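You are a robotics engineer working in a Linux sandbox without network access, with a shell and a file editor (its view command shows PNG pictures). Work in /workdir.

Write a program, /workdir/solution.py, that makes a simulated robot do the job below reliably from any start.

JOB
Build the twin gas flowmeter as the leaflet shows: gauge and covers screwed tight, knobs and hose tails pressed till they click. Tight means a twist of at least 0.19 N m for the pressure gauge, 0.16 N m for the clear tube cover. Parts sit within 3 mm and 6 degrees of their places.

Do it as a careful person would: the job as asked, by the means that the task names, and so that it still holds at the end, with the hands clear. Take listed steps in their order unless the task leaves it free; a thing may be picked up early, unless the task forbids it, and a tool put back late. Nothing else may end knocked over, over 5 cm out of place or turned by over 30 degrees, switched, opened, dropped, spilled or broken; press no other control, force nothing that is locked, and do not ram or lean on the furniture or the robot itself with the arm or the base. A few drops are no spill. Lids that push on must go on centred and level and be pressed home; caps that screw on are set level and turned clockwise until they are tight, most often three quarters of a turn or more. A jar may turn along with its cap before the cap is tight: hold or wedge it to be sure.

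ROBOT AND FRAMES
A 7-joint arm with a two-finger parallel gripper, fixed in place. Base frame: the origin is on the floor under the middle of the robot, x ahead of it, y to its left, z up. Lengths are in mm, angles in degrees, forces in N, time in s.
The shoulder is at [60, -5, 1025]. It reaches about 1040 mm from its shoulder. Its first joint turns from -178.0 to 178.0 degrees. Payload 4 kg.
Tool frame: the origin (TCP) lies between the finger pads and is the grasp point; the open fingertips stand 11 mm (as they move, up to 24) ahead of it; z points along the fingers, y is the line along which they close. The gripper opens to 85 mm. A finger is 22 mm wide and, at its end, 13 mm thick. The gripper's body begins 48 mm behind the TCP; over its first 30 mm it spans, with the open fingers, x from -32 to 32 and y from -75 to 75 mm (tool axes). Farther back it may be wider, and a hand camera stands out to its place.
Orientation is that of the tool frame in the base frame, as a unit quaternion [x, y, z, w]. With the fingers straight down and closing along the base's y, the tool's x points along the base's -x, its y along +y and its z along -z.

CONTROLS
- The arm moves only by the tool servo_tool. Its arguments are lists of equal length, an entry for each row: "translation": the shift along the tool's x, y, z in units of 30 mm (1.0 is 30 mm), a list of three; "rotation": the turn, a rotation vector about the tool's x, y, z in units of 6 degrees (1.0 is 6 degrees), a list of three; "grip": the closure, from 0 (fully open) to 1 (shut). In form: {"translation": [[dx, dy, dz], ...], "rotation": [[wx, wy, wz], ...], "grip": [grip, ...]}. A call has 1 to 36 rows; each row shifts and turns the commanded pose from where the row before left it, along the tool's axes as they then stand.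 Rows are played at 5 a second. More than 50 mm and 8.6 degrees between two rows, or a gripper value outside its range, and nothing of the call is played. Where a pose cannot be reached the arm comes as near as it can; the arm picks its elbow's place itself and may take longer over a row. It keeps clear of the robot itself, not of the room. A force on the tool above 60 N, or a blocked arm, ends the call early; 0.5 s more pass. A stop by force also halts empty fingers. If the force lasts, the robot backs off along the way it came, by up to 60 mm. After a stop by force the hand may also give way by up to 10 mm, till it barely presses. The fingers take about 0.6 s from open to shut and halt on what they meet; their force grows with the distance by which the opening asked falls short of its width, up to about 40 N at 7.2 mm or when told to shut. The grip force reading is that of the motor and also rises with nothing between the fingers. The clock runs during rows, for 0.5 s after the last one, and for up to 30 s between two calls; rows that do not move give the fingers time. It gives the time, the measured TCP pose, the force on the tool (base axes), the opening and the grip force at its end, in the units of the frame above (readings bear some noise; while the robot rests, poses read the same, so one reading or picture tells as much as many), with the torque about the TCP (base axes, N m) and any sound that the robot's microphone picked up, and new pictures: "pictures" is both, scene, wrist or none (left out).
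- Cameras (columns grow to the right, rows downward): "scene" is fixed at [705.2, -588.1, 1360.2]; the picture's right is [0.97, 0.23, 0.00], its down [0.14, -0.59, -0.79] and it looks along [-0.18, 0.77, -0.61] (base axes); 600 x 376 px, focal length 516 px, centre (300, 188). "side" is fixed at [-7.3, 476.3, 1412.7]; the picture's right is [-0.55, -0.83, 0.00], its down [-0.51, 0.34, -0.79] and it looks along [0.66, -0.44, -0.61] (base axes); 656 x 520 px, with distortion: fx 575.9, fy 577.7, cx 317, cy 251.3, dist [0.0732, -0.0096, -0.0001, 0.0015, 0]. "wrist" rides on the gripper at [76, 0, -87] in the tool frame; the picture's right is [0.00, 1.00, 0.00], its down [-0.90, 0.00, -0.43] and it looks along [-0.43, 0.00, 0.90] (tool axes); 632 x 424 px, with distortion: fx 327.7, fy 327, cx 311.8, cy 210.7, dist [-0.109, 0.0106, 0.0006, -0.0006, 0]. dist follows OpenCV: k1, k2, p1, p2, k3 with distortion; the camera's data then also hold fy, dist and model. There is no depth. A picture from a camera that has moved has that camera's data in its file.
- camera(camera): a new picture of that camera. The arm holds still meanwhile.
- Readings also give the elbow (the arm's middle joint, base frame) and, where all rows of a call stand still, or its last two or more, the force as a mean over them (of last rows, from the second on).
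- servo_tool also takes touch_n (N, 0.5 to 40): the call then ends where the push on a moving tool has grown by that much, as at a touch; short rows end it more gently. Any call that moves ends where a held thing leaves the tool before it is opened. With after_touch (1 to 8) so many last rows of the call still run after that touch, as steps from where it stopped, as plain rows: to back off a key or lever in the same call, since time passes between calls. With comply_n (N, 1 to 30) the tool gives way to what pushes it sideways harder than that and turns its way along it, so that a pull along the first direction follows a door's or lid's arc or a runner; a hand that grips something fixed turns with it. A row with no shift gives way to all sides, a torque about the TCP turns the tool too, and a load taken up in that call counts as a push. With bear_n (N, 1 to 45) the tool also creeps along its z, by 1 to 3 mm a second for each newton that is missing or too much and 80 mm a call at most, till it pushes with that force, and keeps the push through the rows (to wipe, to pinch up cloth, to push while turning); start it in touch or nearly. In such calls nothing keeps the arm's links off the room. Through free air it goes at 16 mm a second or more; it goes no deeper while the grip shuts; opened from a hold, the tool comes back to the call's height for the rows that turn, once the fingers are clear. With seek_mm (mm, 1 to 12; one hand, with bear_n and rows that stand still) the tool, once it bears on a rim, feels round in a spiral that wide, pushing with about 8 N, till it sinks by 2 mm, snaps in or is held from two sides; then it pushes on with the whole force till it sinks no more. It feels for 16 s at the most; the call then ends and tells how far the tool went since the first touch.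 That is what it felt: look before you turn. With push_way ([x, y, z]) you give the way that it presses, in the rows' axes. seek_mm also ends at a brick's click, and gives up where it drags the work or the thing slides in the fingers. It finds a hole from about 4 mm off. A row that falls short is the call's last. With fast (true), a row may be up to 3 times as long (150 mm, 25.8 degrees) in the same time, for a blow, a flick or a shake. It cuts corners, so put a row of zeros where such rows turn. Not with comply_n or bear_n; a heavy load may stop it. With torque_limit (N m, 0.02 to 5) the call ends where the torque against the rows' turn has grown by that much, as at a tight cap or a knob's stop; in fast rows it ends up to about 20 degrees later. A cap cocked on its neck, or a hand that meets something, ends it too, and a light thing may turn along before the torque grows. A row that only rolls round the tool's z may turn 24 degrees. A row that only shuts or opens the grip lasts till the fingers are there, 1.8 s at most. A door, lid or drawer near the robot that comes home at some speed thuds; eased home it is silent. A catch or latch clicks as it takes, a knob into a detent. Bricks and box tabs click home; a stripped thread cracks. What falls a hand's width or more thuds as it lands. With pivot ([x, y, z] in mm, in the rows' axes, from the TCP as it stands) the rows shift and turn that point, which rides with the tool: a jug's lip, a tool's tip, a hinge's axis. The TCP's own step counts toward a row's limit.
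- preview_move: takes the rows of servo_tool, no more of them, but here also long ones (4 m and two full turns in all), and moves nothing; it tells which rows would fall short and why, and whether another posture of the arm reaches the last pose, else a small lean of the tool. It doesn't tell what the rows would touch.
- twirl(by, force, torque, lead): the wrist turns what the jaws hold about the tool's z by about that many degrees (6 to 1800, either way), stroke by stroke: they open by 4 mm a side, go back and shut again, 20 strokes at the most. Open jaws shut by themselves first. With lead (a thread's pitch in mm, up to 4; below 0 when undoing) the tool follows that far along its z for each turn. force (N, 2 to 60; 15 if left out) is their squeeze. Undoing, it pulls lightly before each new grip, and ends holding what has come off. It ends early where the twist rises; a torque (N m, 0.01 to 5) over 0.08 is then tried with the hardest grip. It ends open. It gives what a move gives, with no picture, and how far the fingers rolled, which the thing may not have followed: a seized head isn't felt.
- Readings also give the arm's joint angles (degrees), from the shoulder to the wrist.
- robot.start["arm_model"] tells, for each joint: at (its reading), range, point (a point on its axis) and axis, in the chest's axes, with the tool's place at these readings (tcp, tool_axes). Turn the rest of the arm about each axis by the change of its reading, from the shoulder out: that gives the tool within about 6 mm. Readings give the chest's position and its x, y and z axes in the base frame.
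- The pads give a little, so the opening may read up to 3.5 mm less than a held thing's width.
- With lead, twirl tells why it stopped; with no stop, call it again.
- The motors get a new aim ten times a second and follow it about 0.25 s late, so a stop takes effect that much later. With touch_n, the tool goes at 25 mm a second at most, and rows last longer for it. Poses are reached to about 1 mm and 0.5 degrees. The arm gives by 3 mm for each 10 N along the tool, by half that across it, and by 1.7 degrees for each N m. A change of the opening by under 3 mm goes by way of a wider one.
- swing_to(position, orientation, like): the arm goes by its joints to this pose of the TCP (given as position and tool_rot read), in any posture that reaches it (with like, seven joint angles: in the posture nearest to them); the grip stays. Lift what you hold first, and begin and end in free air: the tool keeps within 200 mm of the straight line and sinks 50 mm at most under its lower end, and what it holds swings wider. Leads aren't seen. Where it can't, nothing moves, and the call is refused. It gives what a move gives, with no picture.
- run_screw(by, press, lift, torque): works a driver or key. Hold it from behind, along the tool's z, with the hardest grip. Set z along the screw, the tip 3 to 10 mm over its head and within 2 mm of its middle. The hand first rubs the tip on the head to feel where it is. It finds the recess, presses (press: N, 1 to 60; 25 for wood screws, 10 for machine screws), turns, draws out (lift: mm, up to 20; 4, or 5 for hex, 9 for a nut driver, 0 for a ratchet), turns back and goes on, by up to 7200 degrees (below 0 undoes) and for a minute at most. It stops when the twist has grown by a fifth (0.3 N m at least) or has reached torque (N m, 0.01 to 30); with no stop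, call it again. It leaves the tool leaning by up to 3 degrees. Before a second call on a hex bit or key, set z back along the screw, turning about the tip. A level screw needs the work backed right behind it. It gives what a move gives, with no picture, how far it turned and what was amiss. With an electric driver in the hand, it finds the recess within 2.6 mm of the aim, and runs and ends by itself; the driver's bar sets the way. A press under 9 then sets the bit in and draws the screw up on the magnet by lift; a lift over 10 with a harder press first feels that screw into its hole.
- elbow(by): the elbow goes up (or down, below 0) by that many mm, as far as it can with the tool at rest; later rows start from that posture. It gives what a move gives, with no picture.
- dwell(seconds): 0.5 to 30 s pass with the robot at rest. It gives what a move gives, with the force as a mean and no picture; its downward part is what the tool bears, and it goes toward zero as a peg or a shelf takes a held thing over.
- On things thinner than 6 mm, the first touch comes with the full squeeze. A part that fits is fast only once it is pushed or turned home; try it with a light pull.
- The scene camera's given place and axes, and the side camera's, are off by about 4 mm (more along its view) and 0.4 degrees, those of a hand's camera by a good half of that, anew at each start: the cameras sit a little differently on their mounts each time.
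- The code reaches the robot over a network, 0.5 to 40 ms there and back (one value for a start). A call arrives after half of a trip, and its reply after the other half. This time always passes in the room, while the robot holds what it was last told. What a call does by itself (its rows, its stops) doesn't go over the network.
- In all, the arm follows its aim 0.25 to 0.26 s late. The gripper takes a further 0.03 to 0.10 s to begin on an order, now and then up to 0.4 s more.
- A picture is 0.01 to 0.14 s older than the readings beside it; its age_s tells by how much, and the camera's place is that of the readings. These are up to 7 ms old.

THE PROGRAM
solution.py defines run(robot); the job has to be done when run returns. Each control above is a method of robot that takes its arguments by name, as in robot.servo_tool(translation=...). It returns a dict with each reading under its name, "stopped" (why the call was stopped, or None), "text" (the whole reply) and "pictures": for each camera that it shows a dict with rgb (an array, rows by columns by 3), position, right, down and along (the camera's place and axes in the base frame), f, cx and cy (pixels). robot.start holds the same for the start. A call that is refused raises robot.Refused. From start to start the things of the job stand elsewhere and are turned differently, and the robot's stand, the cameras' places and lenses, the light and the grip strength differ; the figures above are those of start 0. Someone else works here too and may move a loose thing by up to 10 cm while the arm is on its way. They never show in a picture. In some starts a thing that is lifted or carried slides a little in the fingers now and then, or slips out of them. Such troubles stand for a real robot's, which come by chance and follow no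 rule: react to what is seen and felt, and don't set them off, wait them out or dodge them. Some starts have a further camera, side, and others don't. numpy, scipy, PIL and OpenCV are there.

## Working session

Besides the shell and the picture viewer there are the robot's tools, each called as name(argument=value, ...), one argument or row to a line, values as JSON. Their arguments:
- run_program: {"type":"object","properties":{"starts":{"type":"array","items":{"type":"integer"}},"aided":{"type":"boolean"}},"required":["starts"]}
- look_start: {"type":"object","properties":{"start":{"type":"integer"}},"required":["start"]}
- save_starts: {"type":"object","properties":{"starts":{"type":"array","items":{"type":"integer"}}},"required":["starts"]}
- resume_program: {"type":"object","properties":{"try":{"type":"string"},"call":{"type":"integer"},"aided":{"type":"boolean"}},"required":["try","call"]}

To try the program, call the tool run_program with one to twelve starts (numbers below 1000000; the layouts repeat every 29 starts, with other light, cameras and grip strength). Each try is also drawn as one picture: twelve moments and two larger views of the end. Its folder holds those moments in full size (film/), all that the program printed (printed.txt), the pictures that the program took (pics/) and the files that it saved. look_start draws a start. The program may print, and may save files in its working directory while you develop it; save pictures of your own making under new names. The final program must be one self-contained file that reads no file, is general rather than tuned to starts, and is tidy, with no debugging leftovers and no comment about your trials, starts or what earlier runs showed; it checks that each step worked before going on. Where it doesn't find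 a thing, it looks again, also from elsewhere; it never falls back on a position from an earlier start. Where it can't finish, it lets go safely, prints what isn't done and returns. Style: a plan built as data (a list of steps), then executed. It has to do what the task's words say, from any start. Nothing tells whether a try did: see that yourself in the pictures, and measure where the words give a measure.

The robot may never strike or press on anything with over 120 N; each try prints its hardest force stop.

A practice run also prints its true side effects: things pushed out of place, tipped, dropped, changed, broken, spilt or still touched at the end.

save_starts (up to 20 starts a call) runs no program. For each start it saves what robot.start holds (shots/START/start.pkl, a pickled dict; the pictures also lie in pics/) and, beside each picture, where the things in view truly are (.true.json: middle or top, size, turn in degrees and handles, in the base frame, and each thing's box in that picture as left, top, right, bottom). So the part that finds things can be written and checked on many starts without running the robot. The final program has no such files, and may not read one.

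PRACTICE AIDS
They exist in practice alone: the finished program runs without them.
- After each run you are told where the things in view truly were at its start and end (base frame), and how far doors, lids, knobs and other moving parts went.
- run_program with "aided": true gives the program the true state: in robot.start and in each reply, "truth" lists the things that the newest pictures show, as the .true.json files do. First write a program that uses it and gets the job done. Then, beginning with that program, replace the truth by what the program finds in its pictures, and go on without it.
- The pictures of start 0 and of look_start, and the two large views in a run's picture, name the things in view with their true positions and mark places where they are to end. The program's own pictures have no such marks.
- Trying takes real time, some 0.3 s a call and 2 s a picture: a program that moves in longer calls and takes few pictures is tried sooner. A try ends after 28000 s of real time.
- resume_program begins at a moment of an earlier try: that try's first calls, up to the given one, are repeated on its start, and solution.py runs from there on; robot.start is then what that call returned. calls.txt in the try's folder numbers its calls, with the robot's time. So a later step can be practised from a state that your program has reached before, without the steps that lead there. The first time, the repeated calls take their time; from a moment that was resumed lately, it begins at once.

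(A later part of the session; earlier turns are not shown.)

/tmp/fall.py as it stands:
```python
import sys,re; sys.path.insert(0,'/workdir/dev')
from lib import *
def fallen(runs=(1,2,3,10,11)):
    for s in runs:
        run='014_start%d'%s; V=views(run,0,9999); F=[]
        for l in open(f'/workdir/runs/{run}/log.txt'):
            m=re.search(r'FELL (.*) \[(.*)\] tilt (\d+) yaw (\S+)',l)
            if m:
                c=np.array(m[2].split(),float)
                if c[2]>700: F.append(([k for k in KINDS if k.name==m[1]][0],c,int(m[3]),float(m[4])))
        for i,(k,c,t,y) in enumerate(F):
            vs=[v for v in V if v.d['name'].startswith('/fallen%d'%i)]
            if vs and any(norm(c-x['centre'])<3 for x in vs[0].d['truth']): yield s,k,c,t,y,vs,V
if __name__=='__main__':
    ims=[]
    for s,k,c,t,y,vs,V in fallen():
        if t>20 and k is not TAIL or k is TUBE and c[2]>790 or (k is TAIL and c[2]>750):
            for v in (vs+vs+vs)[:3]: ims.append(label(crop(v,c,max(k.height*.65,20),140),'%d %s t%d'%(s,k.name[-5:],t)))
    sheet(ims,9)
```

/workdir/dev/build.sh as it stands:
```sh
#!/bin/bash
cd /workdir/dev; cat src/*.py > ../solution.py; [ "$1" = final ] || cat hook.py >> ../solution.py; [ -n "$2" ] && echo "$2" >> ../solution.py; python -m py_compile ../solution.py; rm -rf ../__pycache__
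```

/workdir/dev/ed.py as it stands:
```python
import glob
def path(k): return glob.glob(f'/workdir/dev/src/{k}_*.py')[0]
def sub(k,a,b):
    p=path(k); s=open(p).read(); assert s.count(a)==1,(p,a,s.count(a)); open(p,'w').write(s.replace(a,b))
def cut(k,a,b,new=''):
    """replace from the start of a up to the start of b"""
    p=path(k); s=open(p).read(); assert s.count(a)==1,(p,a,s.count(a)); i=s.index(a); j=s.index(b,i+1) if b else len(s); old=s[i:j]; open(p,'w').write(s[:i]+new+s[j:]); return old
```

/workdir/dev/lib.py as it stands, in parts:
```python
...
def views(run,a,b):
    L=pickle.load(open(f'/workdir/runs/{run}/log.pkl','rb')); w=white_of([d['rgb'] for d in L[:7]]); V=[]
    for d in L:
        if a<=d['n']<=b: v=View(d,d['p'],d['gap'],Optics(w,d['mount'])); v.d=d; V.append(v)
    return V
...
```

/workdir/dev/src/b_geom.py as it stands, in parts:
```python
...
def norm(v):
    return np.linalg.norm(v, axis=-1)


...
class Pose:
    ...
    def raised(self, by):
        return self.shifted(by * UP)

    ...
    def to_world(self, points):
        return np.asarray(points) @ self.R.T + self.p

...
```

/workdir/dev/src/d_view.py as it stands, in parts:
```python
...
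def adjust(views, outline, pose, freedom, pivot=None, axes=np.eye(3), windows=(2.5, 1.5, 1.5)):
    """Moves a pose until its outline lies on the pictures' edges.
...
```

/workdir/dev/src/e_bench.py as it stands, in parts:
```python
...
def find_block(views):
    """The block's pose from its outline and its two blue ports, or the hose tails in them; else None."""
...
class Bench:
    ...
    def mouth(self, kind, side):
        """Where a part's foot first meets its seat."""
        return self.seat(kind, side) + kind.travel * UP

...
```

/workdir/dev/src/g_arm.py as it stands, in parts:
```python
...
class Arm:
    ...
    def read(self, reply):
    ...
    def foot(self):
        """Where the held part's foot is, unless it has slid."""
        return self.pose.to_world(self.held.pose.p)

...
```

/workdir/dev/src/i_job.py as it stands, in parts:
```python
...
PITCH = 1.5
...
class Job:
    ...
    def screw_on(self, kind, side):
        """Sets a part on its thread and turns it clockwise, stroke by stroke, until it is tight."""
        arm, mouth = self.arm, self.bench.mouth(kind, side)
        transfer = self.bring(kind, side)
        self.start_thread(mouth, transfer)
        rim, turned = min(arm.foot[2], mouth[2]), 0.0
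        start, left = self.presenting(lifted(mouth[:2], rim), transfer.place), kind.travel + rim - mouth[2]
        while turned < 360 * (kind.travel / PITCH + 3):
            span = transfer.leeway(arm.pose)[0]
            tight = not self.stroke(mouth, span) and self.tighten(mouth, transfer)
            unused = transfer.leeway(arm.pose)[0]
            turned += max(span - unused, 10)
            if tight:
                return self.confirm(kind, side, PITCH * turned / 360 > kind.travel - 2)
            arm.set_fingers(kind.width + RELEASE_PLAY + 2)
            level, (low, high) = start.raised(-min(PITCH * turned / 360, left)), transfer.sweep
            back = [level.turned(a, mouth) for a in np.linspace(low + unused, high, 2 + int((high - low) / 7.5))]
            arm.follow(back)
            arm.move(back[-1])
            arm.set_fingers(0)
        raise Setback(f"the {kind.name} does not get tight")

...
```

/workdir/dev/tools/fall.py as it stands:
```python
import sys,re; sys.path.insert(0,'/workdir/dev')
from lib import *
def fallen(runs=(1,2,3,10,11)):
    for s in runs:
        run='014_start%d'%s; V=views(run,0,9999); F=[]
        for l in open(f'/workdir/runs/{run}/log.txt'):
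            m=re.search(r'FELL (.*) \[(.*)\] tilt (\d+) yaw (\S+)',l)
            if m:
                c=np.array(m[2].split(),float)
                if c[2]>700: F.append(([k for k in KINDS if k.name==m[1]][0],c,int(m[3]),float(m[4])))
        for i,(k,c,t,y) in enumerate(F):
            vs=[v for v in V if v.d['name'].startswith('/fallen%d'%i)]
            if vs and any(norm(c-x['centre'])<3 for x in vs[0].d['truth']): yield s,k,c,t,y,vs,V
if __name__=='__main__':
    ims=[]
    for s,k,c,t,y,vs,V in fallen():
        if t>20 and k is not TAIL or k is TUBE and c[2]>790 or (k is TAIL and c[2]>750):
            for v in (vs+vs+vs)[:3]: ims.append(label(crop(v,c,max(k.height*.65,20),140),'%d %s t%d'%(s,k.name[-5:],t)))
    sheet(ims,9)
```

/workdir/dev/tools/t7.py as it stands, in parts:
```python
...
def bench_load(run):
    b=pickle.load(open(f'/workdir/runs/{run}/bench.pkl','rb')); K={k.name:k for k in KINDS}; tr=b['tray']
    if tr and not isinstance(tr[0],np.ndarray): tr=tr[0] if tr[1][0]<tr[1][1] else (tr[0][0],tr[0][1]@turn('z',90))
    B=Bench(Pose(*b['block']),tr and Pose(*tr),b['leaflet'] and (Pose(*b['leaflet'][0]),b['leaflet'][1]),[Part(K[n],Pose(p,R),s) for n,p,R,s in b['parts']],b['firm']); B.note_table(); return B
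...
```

```bash
cd /workdir/dev; cat > /tmp/e3.py <<'E'
import sys; sys.path.insert(0,'/workdir/dev')
from ed import *
sub('i','''        rim, turned = min(arm.foot[2], mouth[2]), 0.0
''','''        (low, high), rim, turned = transfer.sweep, min(arm.foot[2], mouth[2]), 0.0
''')
sub('i','''        while turned < 360 * (kind.travel / PITCH + 3):
''','''        for _ in range(3 + int(360 * (kind.travel / PITCH + 3) / max(high - low, 10))):
''')
sub('i','turned += max(span - unused, 10)','turned += span - unused')
sub('i','level, (low, high) = start.raised(-min(PITCH * turned / 360, left)), transfer.sweep','level = start.raised(-min(PITCH * turned / 360, left))')
E
python /tmp/e3.py; ./build.sh dev; cat /tmp/t7.py; cat > /tmp/t25.py <<'E'
from t7 import *
import os
for f in sorted(glob.glob('/workdir/runs/01[68]_*/log.pkl')):
    run=f.split('/')[3]
    if 'take_stock' not in open(f'/workdir/runs/{run}/log.txt').read(): continue
    b=bench_load(run); V=[v for v in views(run,0,9999) if v.d['name'].endswith('take_stock')]
    for i in range(0,len(V),10):
        W=V[i:i+10]
        blk=find_block(W)
        if blk is None: print(run,W[0].d['n'],'none'); continue
        a=adjust(W,block_outline,blk,(5,5,0,0,0,3),windows=(4,2.5,1.5,1.5))
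        d=lambda p:norm(p.to_world(np.eye(3)*100)-b.block.to_world(np.eye(3)*100)).max()
        print(run,W[0].d['n'],'fitted',sum(p[3]!=0 for p in W[0].d['parts']),'%.1f %.1f'%(d(blk),d(a)))
E
cd /tmp; python t25.py
```

```text
from fall import *
def bench_load(run):
    b=pickle.load(open(f'/workdir/runs/{run}/bench.pkl','rb')); K={k.name:k for k in KINDS}; tr=b['tray']
    if tr and not isinstance(tr[0],np.ndarray): tr=tr[0] if tr[1][0]<tr[1][1] else (tr[0][0],tr[0][1]@turn('z',90))
    B=Bench(Pose(*b['block']),tr and Pose(*tr),b['leaflet'] and (Pose(*b['leaflet'][0]),b['leaflet'][1]),[Part(K[n],Pose(p,R),s) for n,p,R,s in b['parts']],b['firm']); B.note_table(); return B
def study(b,vs,k,xy):
    fits=b.recognise(vs,k,xy,k.height/2,8+k.height/10,True)
    free=[settle(vs,p,True) for p,_ in fits[:3] if p.level]
    return fits,[(p,merit(vs,p)) for p in free]
if __name__=='__main__':
  rng=np.random.default_rng(0); R=[]
  for s,k,c,t,y,vs,V in fallen():
    b=bench_load('014_start%d'%s); t0=time.time()
    if s==3: b.tray=find_tray([v for v in V if v.d['name'].startswith('/after')])
    fits,free=study(b,vs[:2],k,c[:2]+rng.uniform(-4,4,2))
    f=lambda p,m:'%3.0f/%4.0f %.2f s%+.1f e%.1f'%(slant_of(p.axis),bearing(p.axis),m,sense_of(vs[:2],p),norm(p.middle-c))
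    oth=[x for x in fits if x[0].axis@fits[0][0].axis<.9][:1]
    print('%2d %s t%3d'%(s,k.name[-5:],t),'|',f(*fits[0]),'|',*[f(*x) for x in oth],'| free',*[f(*x) for x in sorted(free,key=lambda x:-x[1])[:1]],'%.0fs'%(time.time()-t0),flush=True)
    R.append((s,k.name,c,max(fits[:1]+[(p,m-.06) for p,m in free],key=lambda x:x[1])[0].pose))
  pickle.dump([(s,n,c,P.p,P.R) for s,n,c,P in R],open('/tmp/fallen.pkl','wb'))
018_start59 792 fitted 13 8.0 8.1
018_start69 213 fitted 2 1.0 0.5
018_start69 719 fitted 14 1.3 0.3
018_start69 849 fitted 11 1.3 0.1
018_start69 933 fitted 11 1.3 0.3
018_start69 1030 fitted 11 1.3 0.3
018_start69 1107 fitted 11 1.3 0.2
018_start69 1206 fitted 11 1.3 0.3
018_start77 528 fitted 12 1.8 0.8
018_start78 82 fitted 0 0.9 0.2
018_start78 148 fitted 0 0.9 0.3
018_start78 215 fitted 0 0.9 0.2
018_start78 281 fitted 0 0.9 0.2
018_start82 485 fitted 10 1.4 0.4
```

run_program(
  starts=[88,97,98,101,103,105,107,91,92,94,112,96],
  aided=true,
)

```text
start 88: the program ran to its end; ended at 1704 s after 887 calls; force stops 0; side effects: none; picture: runs/021_start88/film.png
truly, at the start (base frame, mm): gas block middle [815.0, 25.0, 768.0], turned -149.0 degrees; rubber seal cup middle [460.0, 344.0, 769.0], turned 61.0 degrees; scale tube middle [609.0, 450.0, 784.0], turned -49.0 degrees; red float middle [320.0, 311.0, 749.0], turned -161.0 degrees; white tube stopper middle [465.0, 216.0, 750.0], turned 144.0 degrees; rubber seal cup middle [473.0, 396.0, 769.0], turned -117.0 degrees; scale tube middle [652.0, 402.0, 784.0], turned -49.0 degrees; red float middle [450.0, 495.0, 749.0], turned -72.0 degrees; white tube stopper middle [649.0, 103.0, 750.0], turned -126.0 degrees; pressure gauge middle [490.0, 302.0, 776.0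], turned -49.0 degrees; clear tube cover middle [622.0, 328.0, 811.0], turned 142.0 degrees; green valve knob middle [415.0, 378.0, 769.0], turned -49.0 degrees; brass hose tail middle [495.0, 164.0, 760.0], turned -141.0 degrees; clear tube cover middle [540.0, 387.0, 811.0], turned 29.0 degrees; green valve knob middle [530.0, 238.0, 769.0], turned 153.0 degrees; brass hose tail middle [363.0, 456.0, 760.0], turned -143.0 degrees
truly, at the end (base frame, mm): gas block middle [815.0, 24.0, 768.0], turned -149.0 degrees; rubber seal cup middle [769.0, -20.0, 788.0], turned 19.0 degrees; scale tube middle [769.0, -20.0, 823.0], turned -89.0 degrees; red float middle [769.0, -20.0, 812.0], turned -83.0 degrees; white tube stopper middle [769.0, -20.0, 865.0], turned -141.0 degrees; rubber seal cup middle [875.0, 44.0, 788.0], turned -87.0 degrees; scale tube middle [875.0, 44.0, 823.0], turned -19.0 degrees; red float middle [875.0, 44.0, 812.0], turned -73.0 degrees; white tube stopper middle [875.0, 44.0, 865.0], turned 168.0 degrees; pressure gauge middle [822.0, 13.0, 803.0], turned -16.0 degrees; clear tube cover middle [875.0, 45.0, 831.0], turned 56.0 degrees; green valve knob middle [820.0, 64.0, 794.0], turned 34.0 degrees; brass hose tail middle [739.0, 15.0, 802.0], turned -162.0 degrees; clear tube cover middle [769.0, -19.0, 831.0], turned -7.0 degrees; green valve knob middle [777.0, 38.0, 794.0], turned 180.0 degrees; brass hose tail middle [859.0, 87.0, 802.0], turned -133.0 degrees
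The flowmeter is built.

start 97: the program ran to its end; ended at 1504 s after 782 calls; force stops 0; side effects: none; picture: runs/021_start97/film.png
truly, at the start (base frame, mm): gas block middle [742.0, 99.0, 768.0], turned -132.0 degrees; rubber seal cup middle [641.0, 330.0, 769.0], turned -25.0 degrees; scale tube middle [538.0, 415.0, 784.0], turned -41.0 degrees; red float middle [560.0, 175.0, 749.0], turned -42.0 degrees; white tube stopper middle [723.0, 238.0, 750.0], turned 40.0 degrees; rubber seal cup middle [410.0, 331.0, 769.0], turned 110.0 degrees; scale tube middle [586.0, 373.0, 784.0], turned -41.0 degrees; red float middle [298.0, 298.0, 749.0], turned -53.0 degrees; white tube stopper middle [645.0, 154.0, 750.0], turned 45.0 degrees; pressure gauge middle [439.0, 253.0, 776.0], turned -41.0 degrees; clear tube cover middle [418.0, 402.0, 811.0], turned 118.0 degrees; green valve knob middle [466.0, 201.0, 769.0], turned 58.0 degrees; brass hose tail middle [490.0, 80.0, 760.0], turned 164.0 degrees; clear tube cover middle [511.0, 253.0, 811.0], turned -44.0 degrees; green valve knob middle [575.0, 250.0, 769.0], turned -126.0 degrees; brass hose tail middle [569.0, 524.0, 760.0], turned -103.0 degrees
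truly, at the end (base frame, mm): gas block middle [742.0, 99.0, 768.0], turned -132.0 degrees; rubber seal cup middle [793.0, 135.0, 788.0], turned -7.0 degrees; scale tube middle [710.0, 43.0, 823.0], turned -78.0 degrees; red float middle [792.0, 136.0, 812.0], turned 100.0 degrees; white tube stopper middle [793.0, 135.0, 865.0], turned 31.0 degrees; rubber seal cup middle [711.0, 43.0, 788.0], turned 56.0 degrees; scale tube middle [793.0, 136.0, 823.0], turned -67.0 degrees; red float middle [710.0, 44.0, 812.0], turned -89.0 degrees; white tube stopper middle [711.0, 43.0, 865.0], turned 35.0 degrees; pressure gauge middle [752.0, 89.0, 803.0], turned -4.0 degrees; clear tube cover middle [794.0, 135.0, 831.0], turned 130.0 degrees; green valve knob middle [702.0, 101.0, 794.0], turned -4.0 degrees; brass hose tail middle [672.0, 68.0, 802.0], turned 160.0 degrees; clear tube cover middle [711.0, 44.0, 831.0], turned -64.0 degrees; green valve knob middle [736.0, 138.0, 794.0], turned 40.0 degrees; brass hose tail middle [766.0, 172.0, 802.0], turned -135.0 degrees
The flowmeter is built.

start 98: the program ran to its end; ended at 1238 s after 717 calls; force stops 0; side effects: none; picture: runs/021_start98/film.png
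truly, at the start (base frame, mm): gas block middle [660.0, 60.0, 768.0], turned 9.0 degrees; rubber seal cup middle [302.0, 360.0, 769.0], turned 122.0 degrees; scale tube middle [454.0, 461.0, 784.0], turned -45.0 degrees; red float middle [508.0, 256.0, 749.0], turned 58.0 degrees; white tube stopper middle [445.0, 539.0, 750.0], turned 5.0 degrees; rubber seal cup middle [339.0, 388.0, 769.0], turned -61.0 degrees; scale tube middle [499.0, 416.0, 784.0], turned -45.0 degrees; red float middle [349.0, 583.0, 749.0], turned -98.0 degrees; white tube stopper middle [658.0, 293.0, 750.0], turned -11.0 degrees; pressure gauge middle [345.0, 305.0, 776.0], turned -45.0 degrees; clear tube cover middle [362.0, 482.0, 811.0], turned 56.0 degrees; green valve knob middle [420.0, 426.0, 769.0], turned 149.0 degrees; brass hose tail middle [227.0, 280.0, 760.0], turned 81.0 degrees; clear tube cover middle [525.0, 341.0, 811.0], turned -145.0 degrees; green valve knob middle [415.0, 294.0, 769.0], turned 109.0 degrees; brass hose tail middle [744.0, 258.0, 760.0], turned -34.0 degrees
truly, at the end (base frame, mm): gas block middle [660.0, 60.0, 768.0], turned 9.0 degrees; rubber seal cup middle [596.0, 64.0, 788.0], turned 74.0 degrees; scale tube middle [596.0, 65.0, 823.0], turned -88.0 degrees; red float middle [596.0, 65.0, 812.0], turned -144.0 degrees; rubber seal cup middle [719.0, 83.0, 788.0], turned -111.0 degrees; scale tube middle [719.0, 83.0, 823.0], turned -96.0 degrees; red float middle [718.0, 83.0, 812.0], turned -145.0 degrees; white tube stopper middle [719.0, 83.0, 865.0], turned -29.0 degrees; pressure gauge middle [658.0, 74.0, 803.0], turned -75.0 degrees; clear tube cover middle [597.0, 64.0, 831.0], turned 10.0 degrees; green valve knob middle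 [690.0, 33.0, 794.0], turned 37.0 degrees; brass hose tail middle [596.0, 18.0, 802.0], turned 23.0 degrees; clear tube cover middle [719.0, 83.0, 831.0], turned -167.0 degrees; green valve knob middle [640.0, 25.0, 794.0], turned 87.0 degrees; brass hose tail middle [734.0, 40.0, 802.0], turned -51.0 degrees; flowmeter leaflet middle [763.0, 440.0, 873.0], turned -42.0 degrees
The flowmeter is built.

start 101: the program ran to its end; ended at 1485 s after 816 calls; force stops 0; side effects: none; picture: runs/021_start101/film.png
truly, at the start (base frame, mm): gas block middle [701.0, 30.0, 768.0], turned 57.0 degrees; rubber seal cup middle [459.0, 350.0, 769.0], turned -31.0 degrees; scale tube middle [551.0, 342.0, 784.0], turned -45.0 degrees; white tube stopper middle [448.0, 410.0, 750.0], turned -91.0 degrees; rubber seal cup middle [411.0, 304.0, 769.0], turned -86.0 degrees; scale tube middle [597.0, 297.0, 784.0], turned -45.0 degrees; red float middle [446.0, 108.0, 749.0], turned 8.0 degrees; white tube stopper middle [402.0, 431.0, 750.0], turned 100.0 degrees; pressure gauge middle [442.0, 187.0, 776.0], turned -45.0 degrees; clear tube cover middle [501.0, 388.0, 811.0], turned -45.0 degrees; green valve knob middle [462.0, 279.0, 769.0], turned -142.0 degrees; brass hose tail middle [635.0, 477.0, 760.0], turned 65.0 degrees; clear tube cover middle [601.0, 215.0, 811.0], turned -3.0 degrees; green valve knob middle [641.0, 260.0, 769.0], turned 149.0 degrees; brass hose tail middle [723.0, 240.0, 760.0], turned -141.0 degrees
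truly, at the end (base frame, mm): gas block middle [701.0, 30.0, 768.0], turned 57.0 degrees; rubber seal cup middle [724.0, 90.0, 788.0], turned -80.0 degrees; scale tube middle [656.0, -15.0, 823.0], turned -51.0 degrees; white tube stopper middle [724.0, 90.0, 865.0], turned 140.0 degrees; rubber seal cup middle [656.0, -15.0, 788.0], turned -128.0 degrees; scale tube middle [723.0, 90.0, 823.0], turned -66.0 degrees; red float middle [656.0, -15.0, 812.0], turned 141.0 degrees; white tube stopper middle [656.0, -15.0, 865.0], turned 93.0 degrees; pressure gauge middle [690.0, 37.0, 803.0], turned -61.0 degrees; clear tube cover middle [724.0, 90.0, 831.0], turned -72.0 degrees; green valve knob middle [714.0, -8.0, 794.0], turned 153.0 degrees; brass hose tail middle [690.0, -46.0, 802.0], turned 1.0 degrees; clear tube cover middle [656.0, -15.0, 831.0], turned -20.0 degrees; green valve knob middle [741.0, 34.0, 794.0], turned -118.0 degrees; brass hose tail middle [766.0, 72.0, 802.0], turned -157.0 degrees; flowmeter leaflet middle [853.0, 316.0, 873.0], turned -39.0 degrees
The flowmeter is built.

start 103: the program ran to its end; ended at 1972 s after 1014 calls; force stops 0; side effects: none; picture: runs/021_start103/film.png
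truly, at the start (base frame, mm): gas block middle [828.0, -27.0, 768.0], turned 118.0 degrees; rubber seal cup middle [401.0, 209.0, 769.0], turned -43.0 degrees; scale tube middle [549.0, 335.0, 784.0], turned -43.0 degrees; red float middle [354.0, 388.0, 749.0], turned 148.0 degrees; white tube stopper middle [445.0, 463.0, 750.0], turned 97.0 degrees; rubber seal cup middle [435.0, 250.0, 769.0], turned 59.0 degrees; scale tube middle [596.0, 292.0, 784.0], turned -43.0 degrees; red float middle [582.0, 364.0, 749.0], turned 1.0 degrees; white tube stopper middle [455.0, 49.0, 750.0], turned -46.0 degrees; pressure gauge middle [446.0, 176.0, 776.0], turned -43.0 degrees; clear tube cover middle [469.0, 359.0, 811.0], turned -128.0 degrees; green valve knob middle [384.0, 267.0, 769.0], turned -87.0 degrees; brass hose tail middle [559.0, 420.0, 760.0], turned 35.0 degrees; clear tube cover middle [508.0, 229.0, 811.0], turned -50.0 degrees; green valve knob middle [585.0, 150.0, 769.0], turned 149.0 degrees; brass hose tail middle [571.0, 50.0, 760.0], turned -38.0 degrees
truly, at the end (base frame, mm): gas block middle [828.0, -28.0, 768.0], turned 118.0 degrees; rubber seal cup middle [845.0, -88.0, 788.0], turned 9.0 degrees; scale tube middle [845.0, -88.0, 823.0], turned -144.0 degrees; red float middle [845.0, -88.0, 812.0], turned 152.0 degrees; white tube stopper middle [845.0, -88.0, 865.0], turned -24.0 degrees; rubber seal cup middle [787.0, 21.0, 788.0], turned 117.0 degrees; scale tube middle [786.0, 21.0, 823.0], turned -85.0 degrees; red float middle [786.0, 21.0, 812.0], turned 7.0 degrees; white tube stopper middle [787.0, 21.0, 865.0], turned -45.0 degrees; pressure gauge middle [816.0, -34.0, 803.0], turned -137.0 degrees; clear tube cover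 middle [787.0, 21.0, 831.0], turned 156.0 degrees; green valve knob middle [868.0, -35.0, 794.0], turned -53.0 degrees; brass hose tail middle [823.0, 49.0, 802.0], turned 58.0 degrees; clear tube cover middle [845.0, -89.0, 831.0], turned -16.0 degrees; green valve knob middle [844.0, 9.0, 794.0], turned 94.0 degrees; brass hose tail middle [889.0, -75.0, 802.0], turned 11.0 degrees
The flowmeter is built.

start 105: the program ran to its end; ended at 2001 s after 1089 calls; force stops 1, the hardest at 60 N; side effects: none; picture: runs/021_start105/film.png
truly, at the start (base frame, mm): gas block middle [746.0, 115.0, 768.0], turned 8.0 degrees; rubber seal cup middle [612.0, 365.0, 769.0], turned -37.0 degrees; scale tube middle [622.0, 413.0, 784.0], turned -45.0 degrees; red float middle [390.0, 289.0, 749.0], turned 166.0 degrees; white tube stopper middle [475.0, 447.0, 750.0], turned 150.0 degrees; rubber seal cup middle [626.0, 260.0, 769.0], turned 95.0 degrees; scale tube middle [667.0, 368.0, 784.0], turned -45.0 degrees; red float middle [409.0, 273.0, 749.0], turned -49.0 degrees; white tube stopper middle [378.0, 248.0, 750.0], turned 31.0 degrees; pressure gauge middle [513.0, 258.0, 776.0], turned -45.0 degrees; clear tube cover middle [560.0, 327.0, 811.0], turned 26.0 degrees; green valve knob middle [588.0, 195.0, 769.0], turned 173.0 degrees; brass hose tail middle [635.0, 514.0, 760.0], turned -174.0 degrees; clear tube cover middle [713.0, 318.0, 811.0], turned -45.0 degrees; green valve knob middle [640.0, 335.0, 769.0], turned 63.0 degrees; brass hose tail middle [517.0, 498.0, 760.0], turned -66.0 degrees
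truly, at the end (base frame, mm): gas block middle [746.0, 115.0, 768.0], turned 8.0 degrees; rubber seal cup middle [805.0, 137.0, 788.0], turned -35.0 degrees; scale tube middle [683.0, 119.0, 823.0], turned -70.0 degrees; red float middle [804.0, 137.0, 812.0], turned -108.0 degrees; white tube stopper middle [805.0, 137.0, 865.0], turned 39.0 degrees; rubber seal cup middle [683.0, 119.0, 788.0], turned 82.0 degrees; scale tube middle [805.0, 137.0, 823.0], turned -35.0 degrees; red float middle [683.0, 119.0, 812.0], turned 16.0 degrees; white tube stopper middle [683.0, 119.0, 865.0], turned 4.0 degrees; pressure gauge middle [744.0, 128.0, 803.0], turned -58.0 degrees; clear tube cover middle [683.0, 120.0, 831.0], turned 8.0 degrees; green valve knob middle [725.0, 80.0, 794.0], turned -170.0 degrees; brass hose tail middle [820.0, 94.0, 802.0], turned 150.0 degrees; clear tube cover middle [805.0, 137.0, 831.0], turned -70.0 degrees; green valve knob middle [775.0, 87.0, 794.0], turned -160.0 degrees; brass hose tail middle [681.0, 74.0, 802.0], turned -107.0 degrees
drop the right float into its tube: the float slipped out of the fingers
drop the right float into its tube: the float slipped out of the fingers
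The flowmeter is built.

start 107: the program ran to its end; ended at 1307 s after 760 calls; force stops 0; side effects: none; picture: runs/021_start107/film.png
truly, at the start (base frame, mm): gas block middle [670.0, 121.0, 768.0], turned -176.0 degrees; rubber seal cup middle [278.0, 340.0, 769.0], turned -63.0 degrees; scale tube middle [481.0, 413.0, 784.0], turned -45.0 degrees; red float middle [527.0, 202.0, 749.0], turned -129.0 degrees; white tube stopper middle [489.0, 511.0, 750.0], turned 46.0 degrees; rubber seal cup middle [506.0, 290.0, 769.0], turned 60.0 degrees; scale tube middle [526.0, 368.0, 784.0], turned -45.0 degrees; red float middle [327.0, 476.0, 749.0], turned -109.0 degrees; white tube stopper middle [403.0, 537.0, 750.0], turned -141.0 degrees; pressure gauge middle [371.0, 258.0, 776.0], turned -45.0 degrees; clear tube cover middle [569.0, 318.0, 811.0], turned 89.0 degrees; green valve knob middle [315.0, 365.0, 769.0], turned 31.0 degrees; brass hose tail middle [376.0, 114.0, 760.0], turned -132.0 degrees; clear tube cover middle [414.0, 216.0, 811.0], turned -57.0 degrees; green valve knob middle [399.0, 400.0, 769.0], turned 22.0 degrees; brass hose tail middle [508.0, 7.0, 760.0], turned 68.0 degrees
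truly, at the end (base frame, mm): gas block middle [670.0, 121.0, 768.0], turned -176.0 degrees; rubber seal cup middle [609.0, 103.0, 788.0], turned -108.0 degrees; scale tube middle [609.0, 103.0, 823.0], turned -71.0 degrees; red float middle [609.0, 103.0, 812.0], turned -68.0 degrees; white tube stopper middle [733.0, 112.0, 865.0], turned 6.0 degrees; rubber seal cup middle [733.0, 112.0, 788.0], turned 31.0 degrees; scale tube middle [733.0, 111.0, 823.0], turned -119.0 degrees; red float middle [732.0, 111.0, 812.0], turned -158.0 degrees; white tube stopper middle [609.0, 104.0, 865.0], turned 172.0 degrees; pressure gauge middle [671.0, 108.0, 803.0], turned 9.0 degrees; clear tube cover middle [733.0, 113.0, 831.0], turned 73.0 degrees; green valve knob middle [643.0, 151.0, 794.0], turned -48.0 degrees; brass hose tail middle [598.0, 148.0, 802.0], turned -137.0 degrees; clear tube cover middle [609.0, 103.0, 831.0], turned -71.0 degrees; green valve knob middle [693.0, 155.0, 794.0], turned 6.0 degrees; brass hose tail middle [738.0, 158.0, 802.0], turned 176.0 degrees
drop the left float into its tube: the float is no longer where it was
The flowmeter is built.

start 91: the program ran to its end; ended at 1268 s after 740 calls; force stops 0; side effects: none; picture: runs/021_start91/film.png
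truly, at the start (base frame, mm): gas block middle [656.0, 30.0, 768.0], turned -30.0 degrees; rubber seal cup middle [455.0, 480.0, 769.0], turned -21.0 degrees; scale tube middle [516.0, 448.0, 784.0], turned -45.0 degrees; red float middle [513.0, 132.0, 749.0], turned -46.0 degrees; white tube stopper middle [366.0, 224.0, 750.0], turned 133.0 degrees; rubber seal cup middle [450.0, 250.0, 769.0], turned -121.0 degrees; scale tube middle [561.0, 403.0, 784.0], turned -45.0 degrees; red float middle [532.0, 200.0, 749.0], turned -19.0 degrees; white tube stopper middle [418.0, 202.0, 750.0], turned -38.0 degrees; pressure gauge middle [407.0, 294.0, 776.0], turned -45.0 degrees; clear tube cover middle [475.0, 332.0, 811.0], turned -6.0 degrees; green valve knob middle [341.0, 394.0, 769.0], turned 53.0 degrees; brass hose tail middle [466.0, 116.0, 760.0], turned 102.0 degrees; clear tube cover middle [572.0, 347.0, 811.0], turned 26.0 degrees; green valve knob middle [441.0, 424.0, 769.0], turned -108.0 degrees; brass hose tail middle [495.0, 575.0, 760.0], turned 160.0 degrees
truly, at the end (base frame, mm): gas block middle [656.0, 30.0, 768.0], turned -30.0 degrees; rubber seal cup middle [716.0, 10.0, 788.0], turned -66.0 degrees; scale tube middle [609.0, 73.0, 823.0], turned -82.0 degrees; red float middle [609.0, 73.0, 812.0], turned -36.0 degrees; white tube stopper middle [610.0, 73.0, 865.0], turned 105.0 degrees; rubber seal cup middle [609.0, 73.0, 788.0], turned -146.0 degrees; scale tube middle [716.0, 10.0, 823.0], turned -113.0 degrees; red float middle [716.0, 10.0, 812.0], turned 5.0 degrees; white tube stopper middle [716.0, 10.0, 865.0], turned 124.0 degrees; pressure gauge middle [663.0, 42.0, 803.0], turned -76.0 degrees; clear tube cover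 middle [610.0, 73.0, 831.0], turned -33.0 degrees; green valve knob middle [619.0, 15.0, 794.0], turned 0.0 degrees; brass hose tail middle [580.0, 38.0, 802.0], turned 90.0 degrees; clear tube cover middle [717.0, 10.0, 831.0], turned -2.0 degrees; green valve knob middle [662.0, -10.0, 794.0], turned 149.0 degrees; brass hose tail middle [701.0, -33.0, 802.0], turned 104.0 degrees
The flowmeter is built.

start 92: the program ran to its end; ended at 1519 s after 843 calls; force stops 0; side effects: none; picture: runs/021_start92/film.png
truly, at the start (base frame, mm): gas block middle [708.0, 44.0, 768.0], turned 3.0 degrees; rubber seal cup middle [521.0, 376.0, 769.0], turned 14.0 degrees; scale tube middle [551.0, 342.0, 784.0], turned -45.0 degrees; red float middle [335.0, 180.0, 749.0], turned 167.0 degrees; white tube stopper middle [458.0, 58.0, 750.0], turned 104.0 degrees; rubber seal cup middle [351.0, 264.0, 769.0], turned -174.0 degrees; scale tube middle [597.0, 297.0, 784.0], turned -45.0 degrees; red float middle [458.0, 109.0, 749.0], turned 44.0 degrees; white tube stopper middle [430.0, 64.0, 750.0], turned -18.0 degrees; pressure gauge middle [442.0, 187.0, 776.0], turned -45.0 degrees; clear tube cover middle [457.0, 356.0, 811.0], turned -153.0 degrees; green valve knob middle [434.0, 269.0, 769.0], turned -166.0 degrees; brass hose tail middle [388.0, 117.0, 760.0], turned 88.0 degrees; clear tube cover middle [558.0, 187.0, 811.0], turned 147.0 degrees; green valve knob middle [522.0, 129.0, 769.0], turned 81.0 degrees; brass hose tail middle [298.0, 296.0, 760.0], turned -48.0 degrees
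truly, at the end (base frame, mm): gas block middle [708.0, 44.0, 768.0], turned 3.0 degrees; rubber seal cup middle [769.0, 60.0, 788.0], turned -137.0 degrees; scale tube middle [645.0, 54.0, 823.0], turned -75.0 degrees; red float middle [769.0, 60.0, 812.0], turned -98.0 degrees; white tube stopper middle [769.0, 60.0, 865.0], turned -17.0 degrees; rubber seal cup middle [645.0, 54.0, 788.0], turned 148.0 degrees; scale tube middle [769.0, 60.0, 823.0], turned -69.0 degrees; red float middle [645.0, 55.0, 812.0], turned 23.0 degrees; white tube stopper middle [645.0, 54.0, 865.0], turned -7.0 degrees; pressure gauge middle [707.0, 57.0, 803.0], turned -58.0 degrees; clear tube cover middle [769.0, 61.0, 831.0], turned -153.0 degrees; green valve knob middle [735.0, 14.0, 794.0], turned 140.0 degrees; brass hose tail middle [640.0, 8.0, 802.0], turned 70.0 degrees; clear tube cover middle [645.0, 54.0, 831.0], turned 136.0 degrees; green valve knob middle [685.0, 11.0, 794.0], turned 47.0 degrees; brass hose tail middle [780.0, 16.0, 802.0], turned 22.0 degrees
The flowmeter is built.

start 94: the program ran to its end; ended at 1847 s after 976 calls; force stops 0; side effects: none; picture: runs/021_start94/film.png
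truly, at the start (base frame, mm): gas block middle [827.0, 148.0, 768.0], turned 16.0 degrees; rubber seal cup middle [631.0, 390.0, 769.0], turned -57.0 degrees; scale tube middle [551.0, 484.0, 784.0], turned -45.0 degrees; red float middle [429.0, 542.0, 749.0], turned 126.0 degrees; white tube stopper middle [525.0, 592.0, 750.0], turned -48.0 degrees; rubber seal cup middle [509.0, 260.0, 769.0], turned -79.0 degrees; scale tube middle [597.0, 439.0, 784.0], turned -45.0 degrees; red float middle [610.0, 270.0, 749.0], turned 103.0 degrees; white tube stopper middle [373.0, 260.0, 750.0], turned 66.0 degrees; pressure gauge middle [442.0, 329.0, 776.0], turned -45.0 degrees; clear tube cover middle [420.0, 436.0, 811.0], turned 17.0 degrees; green valve knob middle [479.0, 540.0, 769.0], turned -58.0 degrees; brass hose tail middle [444.0, 198.0, 760.0], turned 73.0 degrees; clear tube cover middle [514.0, 394.0, 811.0], turned 178.0 degrees; green valve knob middle [564.0, 345.0, 769.0], turned 64.0 degrees; brass hose tail middle [340.0, 477.0, 760.0], turned -140.0 degrees
truly, at the end (base frame, mm): gas block middle [826.0, 148.0, 768.0], turned 16.0 degrees; rubber seal cup middle [882.0, 178.0, 788.0], turned -123.0 degrees; scale tube middle [763.0, 142.0, 823.0], turned -78.0 degrees; red float middle [882.0, 178.0, 812.0], turned -11.0 degrees; white tube stopper middle [882.0, 178.0, 865.0], turned -161.0 degrees; rubber seal cup middle [763.0, 143.0, 788.0], turned -36.0 degrees; scale tube middle [882.0, 178.0, 823.0], turned -137.0 degrees; red float middle [763.0, 142.0, 812.0], turned 132.0 degrees; white tube stopper middle [763.0, 143.0, 865.0], turned 143.0 degrees; pressure gauge middle [822.0, 161.0, 803.0], turned -101.0 degrees; clear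 tube cover middle [763.0, 143.0, 831.0], turned -6.0 degrees; green valve knob middle [859.0, 124.0, 794.0], turned -150.0 degrees; brass hose tail middle [768.0, 98.0, 802.0], turned 144.0 degrees; clear tube cover middle [882.0, 178.0, 831.0], turned -162.0 degrees; green valve knob middle [811.0, 110.0, 794.0], turned 17.0 degrees; brass hose tail middle [902.0, 137.0, 802.0], turned -135.0 degrees
The flowmeter is built.

start 112: the program ran to its end; ended at 1890 s after 1004 calls; force stops 0; side effects: none; picture: runs/021_start112/film.png
truly, at the start (base frame, mm): gas block middle [892.0, 50.0, 768.0], turned 170.0 degrees; rubber seal cup middle [516.0, 283.0, 769.0], turned 136.0 degrees; scale tube middle [622.0, 334.0, 784.0], turned -48.0 degrees; red float middle [515.0, 446.0, 749.0], turned 142.0 degrees; white tube stopper middle [776.0, 297.0, 750.0], turned -171.0 degrees; rubber seal cup middle [679.0, 204.0, 769.0], turned -129.0 degrees; scale tube middle [664.0, 286.0, 784.0], turned -48.0 degrees; red float middle [457.0, 371.0, 749.0], turned 62.0 degrees; white tube stopper middle [709.0, -27.0, 750.0], turned -51.0 degrees; pressure gauge middle [504.0, 185.0, 776.0], turned -48.0 degrees; clear tube cover middle [574.0, 382.0, 811.0], turned -48.0 degrees; green valve knob middle [632.0, 226.0, 769.0], turned -116.0 degrees; brass hose tail middle [435.0, 395.0, 760.0], turned 6.0 degrees; clear tube cover middle [570.0, 296.0, 811.0], turned 52.0 degrees; green valve knob middle [595.0, 145.0, 769.0], turned -103.0 degrees; brass hose tail middle [430.0, 147.0, 760.0], turned -6.0 degrees
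truly, at the end (base frame, mm): gas block middle [892.0, 50.0, 768.0], turned 170.0 degrees; rubber seal cup middle [828.0, 47.0, 788.0], turned 170.0 degrees; scale tube middle [828.0, 48.0, 823.0], turned -121.0 degrees; red float middle [950.0, 26.0, 812.0], turned 172.0 degrees; white tube stopper middle [950.0, 27.0, 865.0], turned 122.0 degrees; rubber seal cup middle [950.0, 26.0, 788.0], turned 142.0 degrees; scale tube middle [950.0, 27.0, 823.0], turned -117.0 degrees; red float middle [828.0, 48.0, 812.0], turned 116.0 degrees; white tube stopper middle [828.0, 47.0, 865.0], turned -91.0 degrees; pressure gauge middle [890.0, 36.0, 803.0], turned -7.0 degrees; clear tube cover middle [951.0, 26.0, 831.0], turned -30.0 degrees; green valve knob middle [922.0, 76.0, 794.0], turned -172.0 degrees; brass hose tail middle [966.0, 69.0, 802.0], turned 46.0 degrees; clear tube cover middle [829.0, 47.0, 831.0], turned 67.0 degrees; green valve knob middle [873.0, 85.0, 794.0], turned 118.0 degrees; brass hose tail middle [828.0, 93.0, 802.0], turned 69.0 degrees
The flowmeter is built.

start 96: the program ran to its end; ended at 2051 s after 1003 calls; force stops 0; side effects: none; picture: runs/021_start96/film.png
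truly, at the start (base frame, mm): gas block middle [808.0, 168.0, 768.0], turned -116.0 degrees; rubber seal cup middle [558.0, 289.0, 769.0], turned 126.0 degrees; scale tube middle [599.0, 445.0, 784.0], turned -47.0 degrees; red float middle [711.0, 314.0, 749.0], turned -8.0 degrees; white tube stopper middle [763.0, 388.0, 750.0], turned -73.0 degrees; rubber seal cup middle [556.0, 376.0, 769.0], turned 154.0 degrees; scale tube middle [642.0, 397.0, 784.0], turned -47.0 degrees; red float middle [321.0, 300.0, 749.0], turned -123.0 degrees; white tube stopper middle [512.0, 160.0, 750.0], turned -11.0 degrees; pressure gauge middle [483.0, 295.0, 776.0], turned -47.0 degrees; clear tube cover middle [515.0, 442.0, 811.0], turned -154.0 degrees; green valve knob middle [406.0, 369.0, 769.0], turned -47.0 degrees; brass hose tail middle [330.0, 434.0, 760.0], turned -101.0 degrees; clear tube cover middle [611.0, 336.0, 811.0], turned 23.0 degrees; green valve knob middle [551.0, 212.0, 769.0], turned -47.0 degrees; brass hose tail middle [697.0, 58.0, 760.0], turned -6.0 degrees
truly, at the end (base frame, mm): gas block middle [808.0, 168.0, 768.0], turned -116.0 degrees; rubber seal cup middle [793.0, 107.0, 788.0], turned 54.0 degrees; scale tube middle [792.0, 107.0, 823.0], turned -65.0 degrees; red float middle [848.0, 218.0, 812.0], turned 129.0 degrees; white tube stopper middle [849.0, 218.0, 865.0], turned -117.0 degrees; rubber seal cup middle [849.0, 218.0, 788.0], turned 150.0 degrees; scale tube middle [849.0, 218.0, 823.0], turned -12.0 degrees; red float middle [792.0, 107.0, 812.0], turned -59.0 degrees; white tube stopper middle [792.0, 107.0, 865.0], turned 98.0 degrees; pressure gauge middle [821.0, 162.0, 803.0], turned 13.0 degrees; clear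 tube cover middle [848.0, 218.0, 831.0], turned -106.0 degrees; green valve knob middle [791.0, 205.0, 794.0], turned -53.0 degrees; brass hose tail middle [811.0, 245.0, 802.0], turned -66.0 degrees; clear tube cover middle [793.0, 107.0, 831.0], turned 51.0 degrees; green valve knob middle [769.0, 160.0, 794.0], turned -13.0 degrees; brass hose tail middle [749.0, 120.0, 802.0], turned -2.0 degrees
seat the left seal cup: the seal cup slipped out of the fingers
The flowmeter is built.
```

```bash
cd /workdir; grep -n "above\|60 N\|force" runs/021_start105/log.txt | grep -v "grown\|touch\|push" | head; dev/lg 021_start105 "." 210 | grep -n "" | sed -n '/SETBACK/=' | head
```

```text
38:   181 #103      . servo foot [744.9 128.3 792.9] az10 F [1.0, 0.2, -0.3] Tz -0.03 [0.04, -0.04] gap 41.4 q [-15  14  69  -6]  stopped in row 3: the force on the tool changed by as much as was aske
42:   186 #107      . servo foot [744.5 128.1 793. ] az0 F [-0.6, 1.2, -0.6] Tz 0.01 [0.03, -0.03] gap 41.3 q [-11  12  69 -15]  stopped in row 4: the force on the tool changed by as much as was aske
114:   347 #179      . servo foot [726.5  80.9 784.7] az37 F [3.4, 1.5, -1.3] Tz 0.0 [0.14, 0.03] gap 22.1 q [-21  19  73  21] snap stopped in row 9: the force on the tool changed by as much as was aske
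115:   349 #180      . servo foot [726.5  80.9 784.7] az37 F [3.1, 1.0, 0.8] Tz -0.02 [0.13, 0.04] gap 22.1 q [-21  19  73  21]  stopped in row 5: the force on the tool changed by as much as was aske
144:   419 #211        . servo foot [389.5 492.5 740. ] az-34 F [-0.6, -0.8, 1.4] Tz -0.01 [-0.01, 0.0] gap 22.1 q [  22   28   77 -125]  stopped in row 4: the force on the tool changed by as much as was aske
167:   469 #240      . servo foot [776.1  87.3 786.1] az-13 F [-0.6, -0.5, 1.2] Tz 0.0 [-0.02, -0.01] gap 22.1 q [  8  -5  63 -18]  stopped in row 9: the force on the tool changed by as much as was aske
168:   471 #241      . servo foot [775.9  86.9 785.1] az-13 F [0.8, -1.0, 0.7] Tz -0.05 [-0.01, -0.05] gap 22.1 q [  8  -5  62 -18] snap stopped in row 6: the force on the tool changed by as much as was aske
190:   524 #273      . servo foot [682.2  73.9 781.3] az7 F [1.7, 0.3, -1.0] Tz -0.02 [0.01, -0.07] gap 9.6 q [-5  4 64 -2] snap stopped in row 8: the force on the tool changed by as much as was aske
191:   526 #274      . servo foot [682.2  73.8 781.4] az7 F [-0.2, -1.2, -0.2] Tz -0.04 [-0.03, 0.02] gap 9.6 q [-5  4 64 -2]  stopped in row 6: the force on the tool changed by as much as was aske
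211:   570 #305      . servo foot [820.2  93.9 782.3] az7 F [0.2, 0.2, 0.1] Tz -0.03 [0.02, 0.01] gap 9.5 q [-7  7 50 -3]  stopped in row 9: the force on the tool changed by as much as was aske
372
436
```

```bash
cd /workdir; dev/lg 021_start105 "SETBACK|study|plan_turning|take |put_down|take_stock|sight|nudge|recover" 200 | grep -i "float\|take_stock\|recover" | tail -32
```

```text
 1106 #621 plan_turning <float [387. 445. 745.] s90 err[-0. 1.3 -0.2] t90> [0] False => T(P[395. 436. 768.] az-48 t-30 > P[369. 481. 764.] az-35 t60 w10+13 )
 1115 #628 take <float [387. 445. 745.] s90 err[-0. 1.3 -0.2] t90> => T(P[395. 436. 768.] az-48 t-30 > P[369. 481. 764.] az-35 t60 w10+13 )
 1125 #633 /drop_in/bring/turn_over/put_down/carry SETBACK the float slipped out of the fingers
 1170 #660 take_stock => . missing ['float'] (1s)
 1231 #694 study <float [400. 494. 745.] s90 err[0.5 0.2 -0.1] t90> => <float [399. 495. 745.] s91 err[0.3 0.8 0.] t90> m0.55
 1231 #694 recover (4s)
 1231 #694 plan_turning <float [399. 495. 745.] s91 err[0.3 0.8 0.] t90> [0] False
 1231 #694 take <float [399. 495. 745.] s91 err[0.3 0.8 0.] t90>
 1231 #694 plan_turning <float [399. 495. 745.] s91 err[0.3 0.8 0.] t90> [90 -90] False => T(P[399. 495. 767.] az66 t0 > P[388. 492. 767.] az86 t-1 w10+13 )
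 1236 #697 sight <float [400. 495. 745.] s91 err[0.7 1.1 0.] t90> .. m0.44
 1236 #697 plan_turning <float [400. 495. 745.] s91 err[0.7 1.1 0.] t90> [90 -90] False => T(P[400. 495. 767.] az64 t0 > P[388. 492. 767.] az86 t-1 w10+13 )
 1244 #704 take <float [400. 495. 745.] s91 err[0.7 1.1 0.] t90> => T(P[400. 495. 767.] az64 t0 > P[388. 492. 767.] az86 t-1 w10+13 ) (1s)
 1254 #711 put_down P[388. 492. 767.] az86 t-1 => <float [388. 493. 745.] s90 err[-10.9 -1.1 -0.5] t90>
 1261 #718 study <float [388. 493. 745.] s90 err[0.1 1.9 -0.5] t90> => <float [389. 491. 742.] s84 err[0.7 0.3 -3.2] t90> m0.56
 1261 #718 plan_turning <float [389. 491. 742.] s84 err[0.7 0.3 -3.2] t90> [0] False
 1261 #718 take <float [389. 491. 742.] s84 err[0.7 0.3 -3.2] t90>
 1261 #718 plan_turning <float [389. 491. 742.] s84 err[0.7 0.3 -3.2] t90> [90 -90] False (1s)
 1261 #718 take <float [389. 491. 742.] s84 err[0.7 0.3 -3.2] t90> (1s)
 1261 #718 plan_turning <float [389. 491. 742.] s84 err[0.7 0.3 -3.2] t90> [0 90 -90 180] True => T(P[389. 491. 767.] az-2 t0 > P[388. 492. 770.] az56 t0 w18+13 ) (7s)
 1274 #721 sight <float [387. 491. 742.] s85 err[-0.5 0.4 -3.2] t90> .. m0.60
 1274 #721 plan_turning <float [387. 491. 742.] s85 err[-0.5 0.4 -3.2] t90> [0 90 -90 180] True => T(P[387. 491. 767.] az-7 t0 > P[388. 492. 770.] az56 t0 w18+13 ) (6s)
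 1290 #728 take <float [387. 491. 742.] s85 err[-0.5 0.4 -3.2] t90> => T(P[387. 491. 767.] az-7 t0 > P[388. 492. 770.] az56 t0 w18+13 ) (13s)
 1302 #736 put_down P[388. 492. 770.] az56 t0 => <float [388. 491. 742.] s90 err[-0.3 -0.3 -3.] t90>
 1309 #743 study <float [388. 491. 742.] s90 err[-0.3 -0.3 -3.] t90> => <float [388. 492. 745.] s88 err[0.5 1. -0.3] t90> m0.49
 1309 #743 plan_turning <float [388. 492. 745.] s88 err[0.5 1. -0.3] t90> [0] False => T(P[378. 500. 767.] az145 t-35 > P[370. 504. 766.] az-34 t53 w10+13 )
 1320 #750 sight <float [387. 492. 745.] s87 err[-1.2 1.1 -0.4] t90> .. m0.44
 1320 #750 plan_turning <float [387. 492. 745.] s87 err[-1.2 1.1 -0.4] t90> [0] False => T(P[376. 500. 767.] az145 t-35 > P[370. 504. 766.] az-34 t52 w10+13 )
 1332 #757 take <float [387. 492. 745.] s87 err[-1.2 1.1 -0.4] t90> => T(P[376. 500. 767.] az145 t-35 > P[370. 504. 766.] az-34 t52 w10+13 ) (1s)
 1349 #765 put_down P[370. 504. 766.] az-34 t52 => <float [389. 492. 751.] s0 err[1.4 0.9 6.2] t90>
 1363 #773 study <float [389. 492. 751.] s0 err[2.4 -0.1 2.2] t180> => <float [387. 492. 749.] s0 err[-0.2 0.2 -0.1] t180> m0.33 (1s)
 1371 #779 sight <float [388. 491. 749.] s0 err[1.3 -0.9 -0.1] t180> .. m0.85
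 1381 #786 take <float [388. 491. 749.] s0 err[1.3 -0.9 -0.1] t180> => T(P[388. 491. 774.] az-4 t20 > P[805. 137. 889.] az10 t20 w10+13 ) (1s)
```

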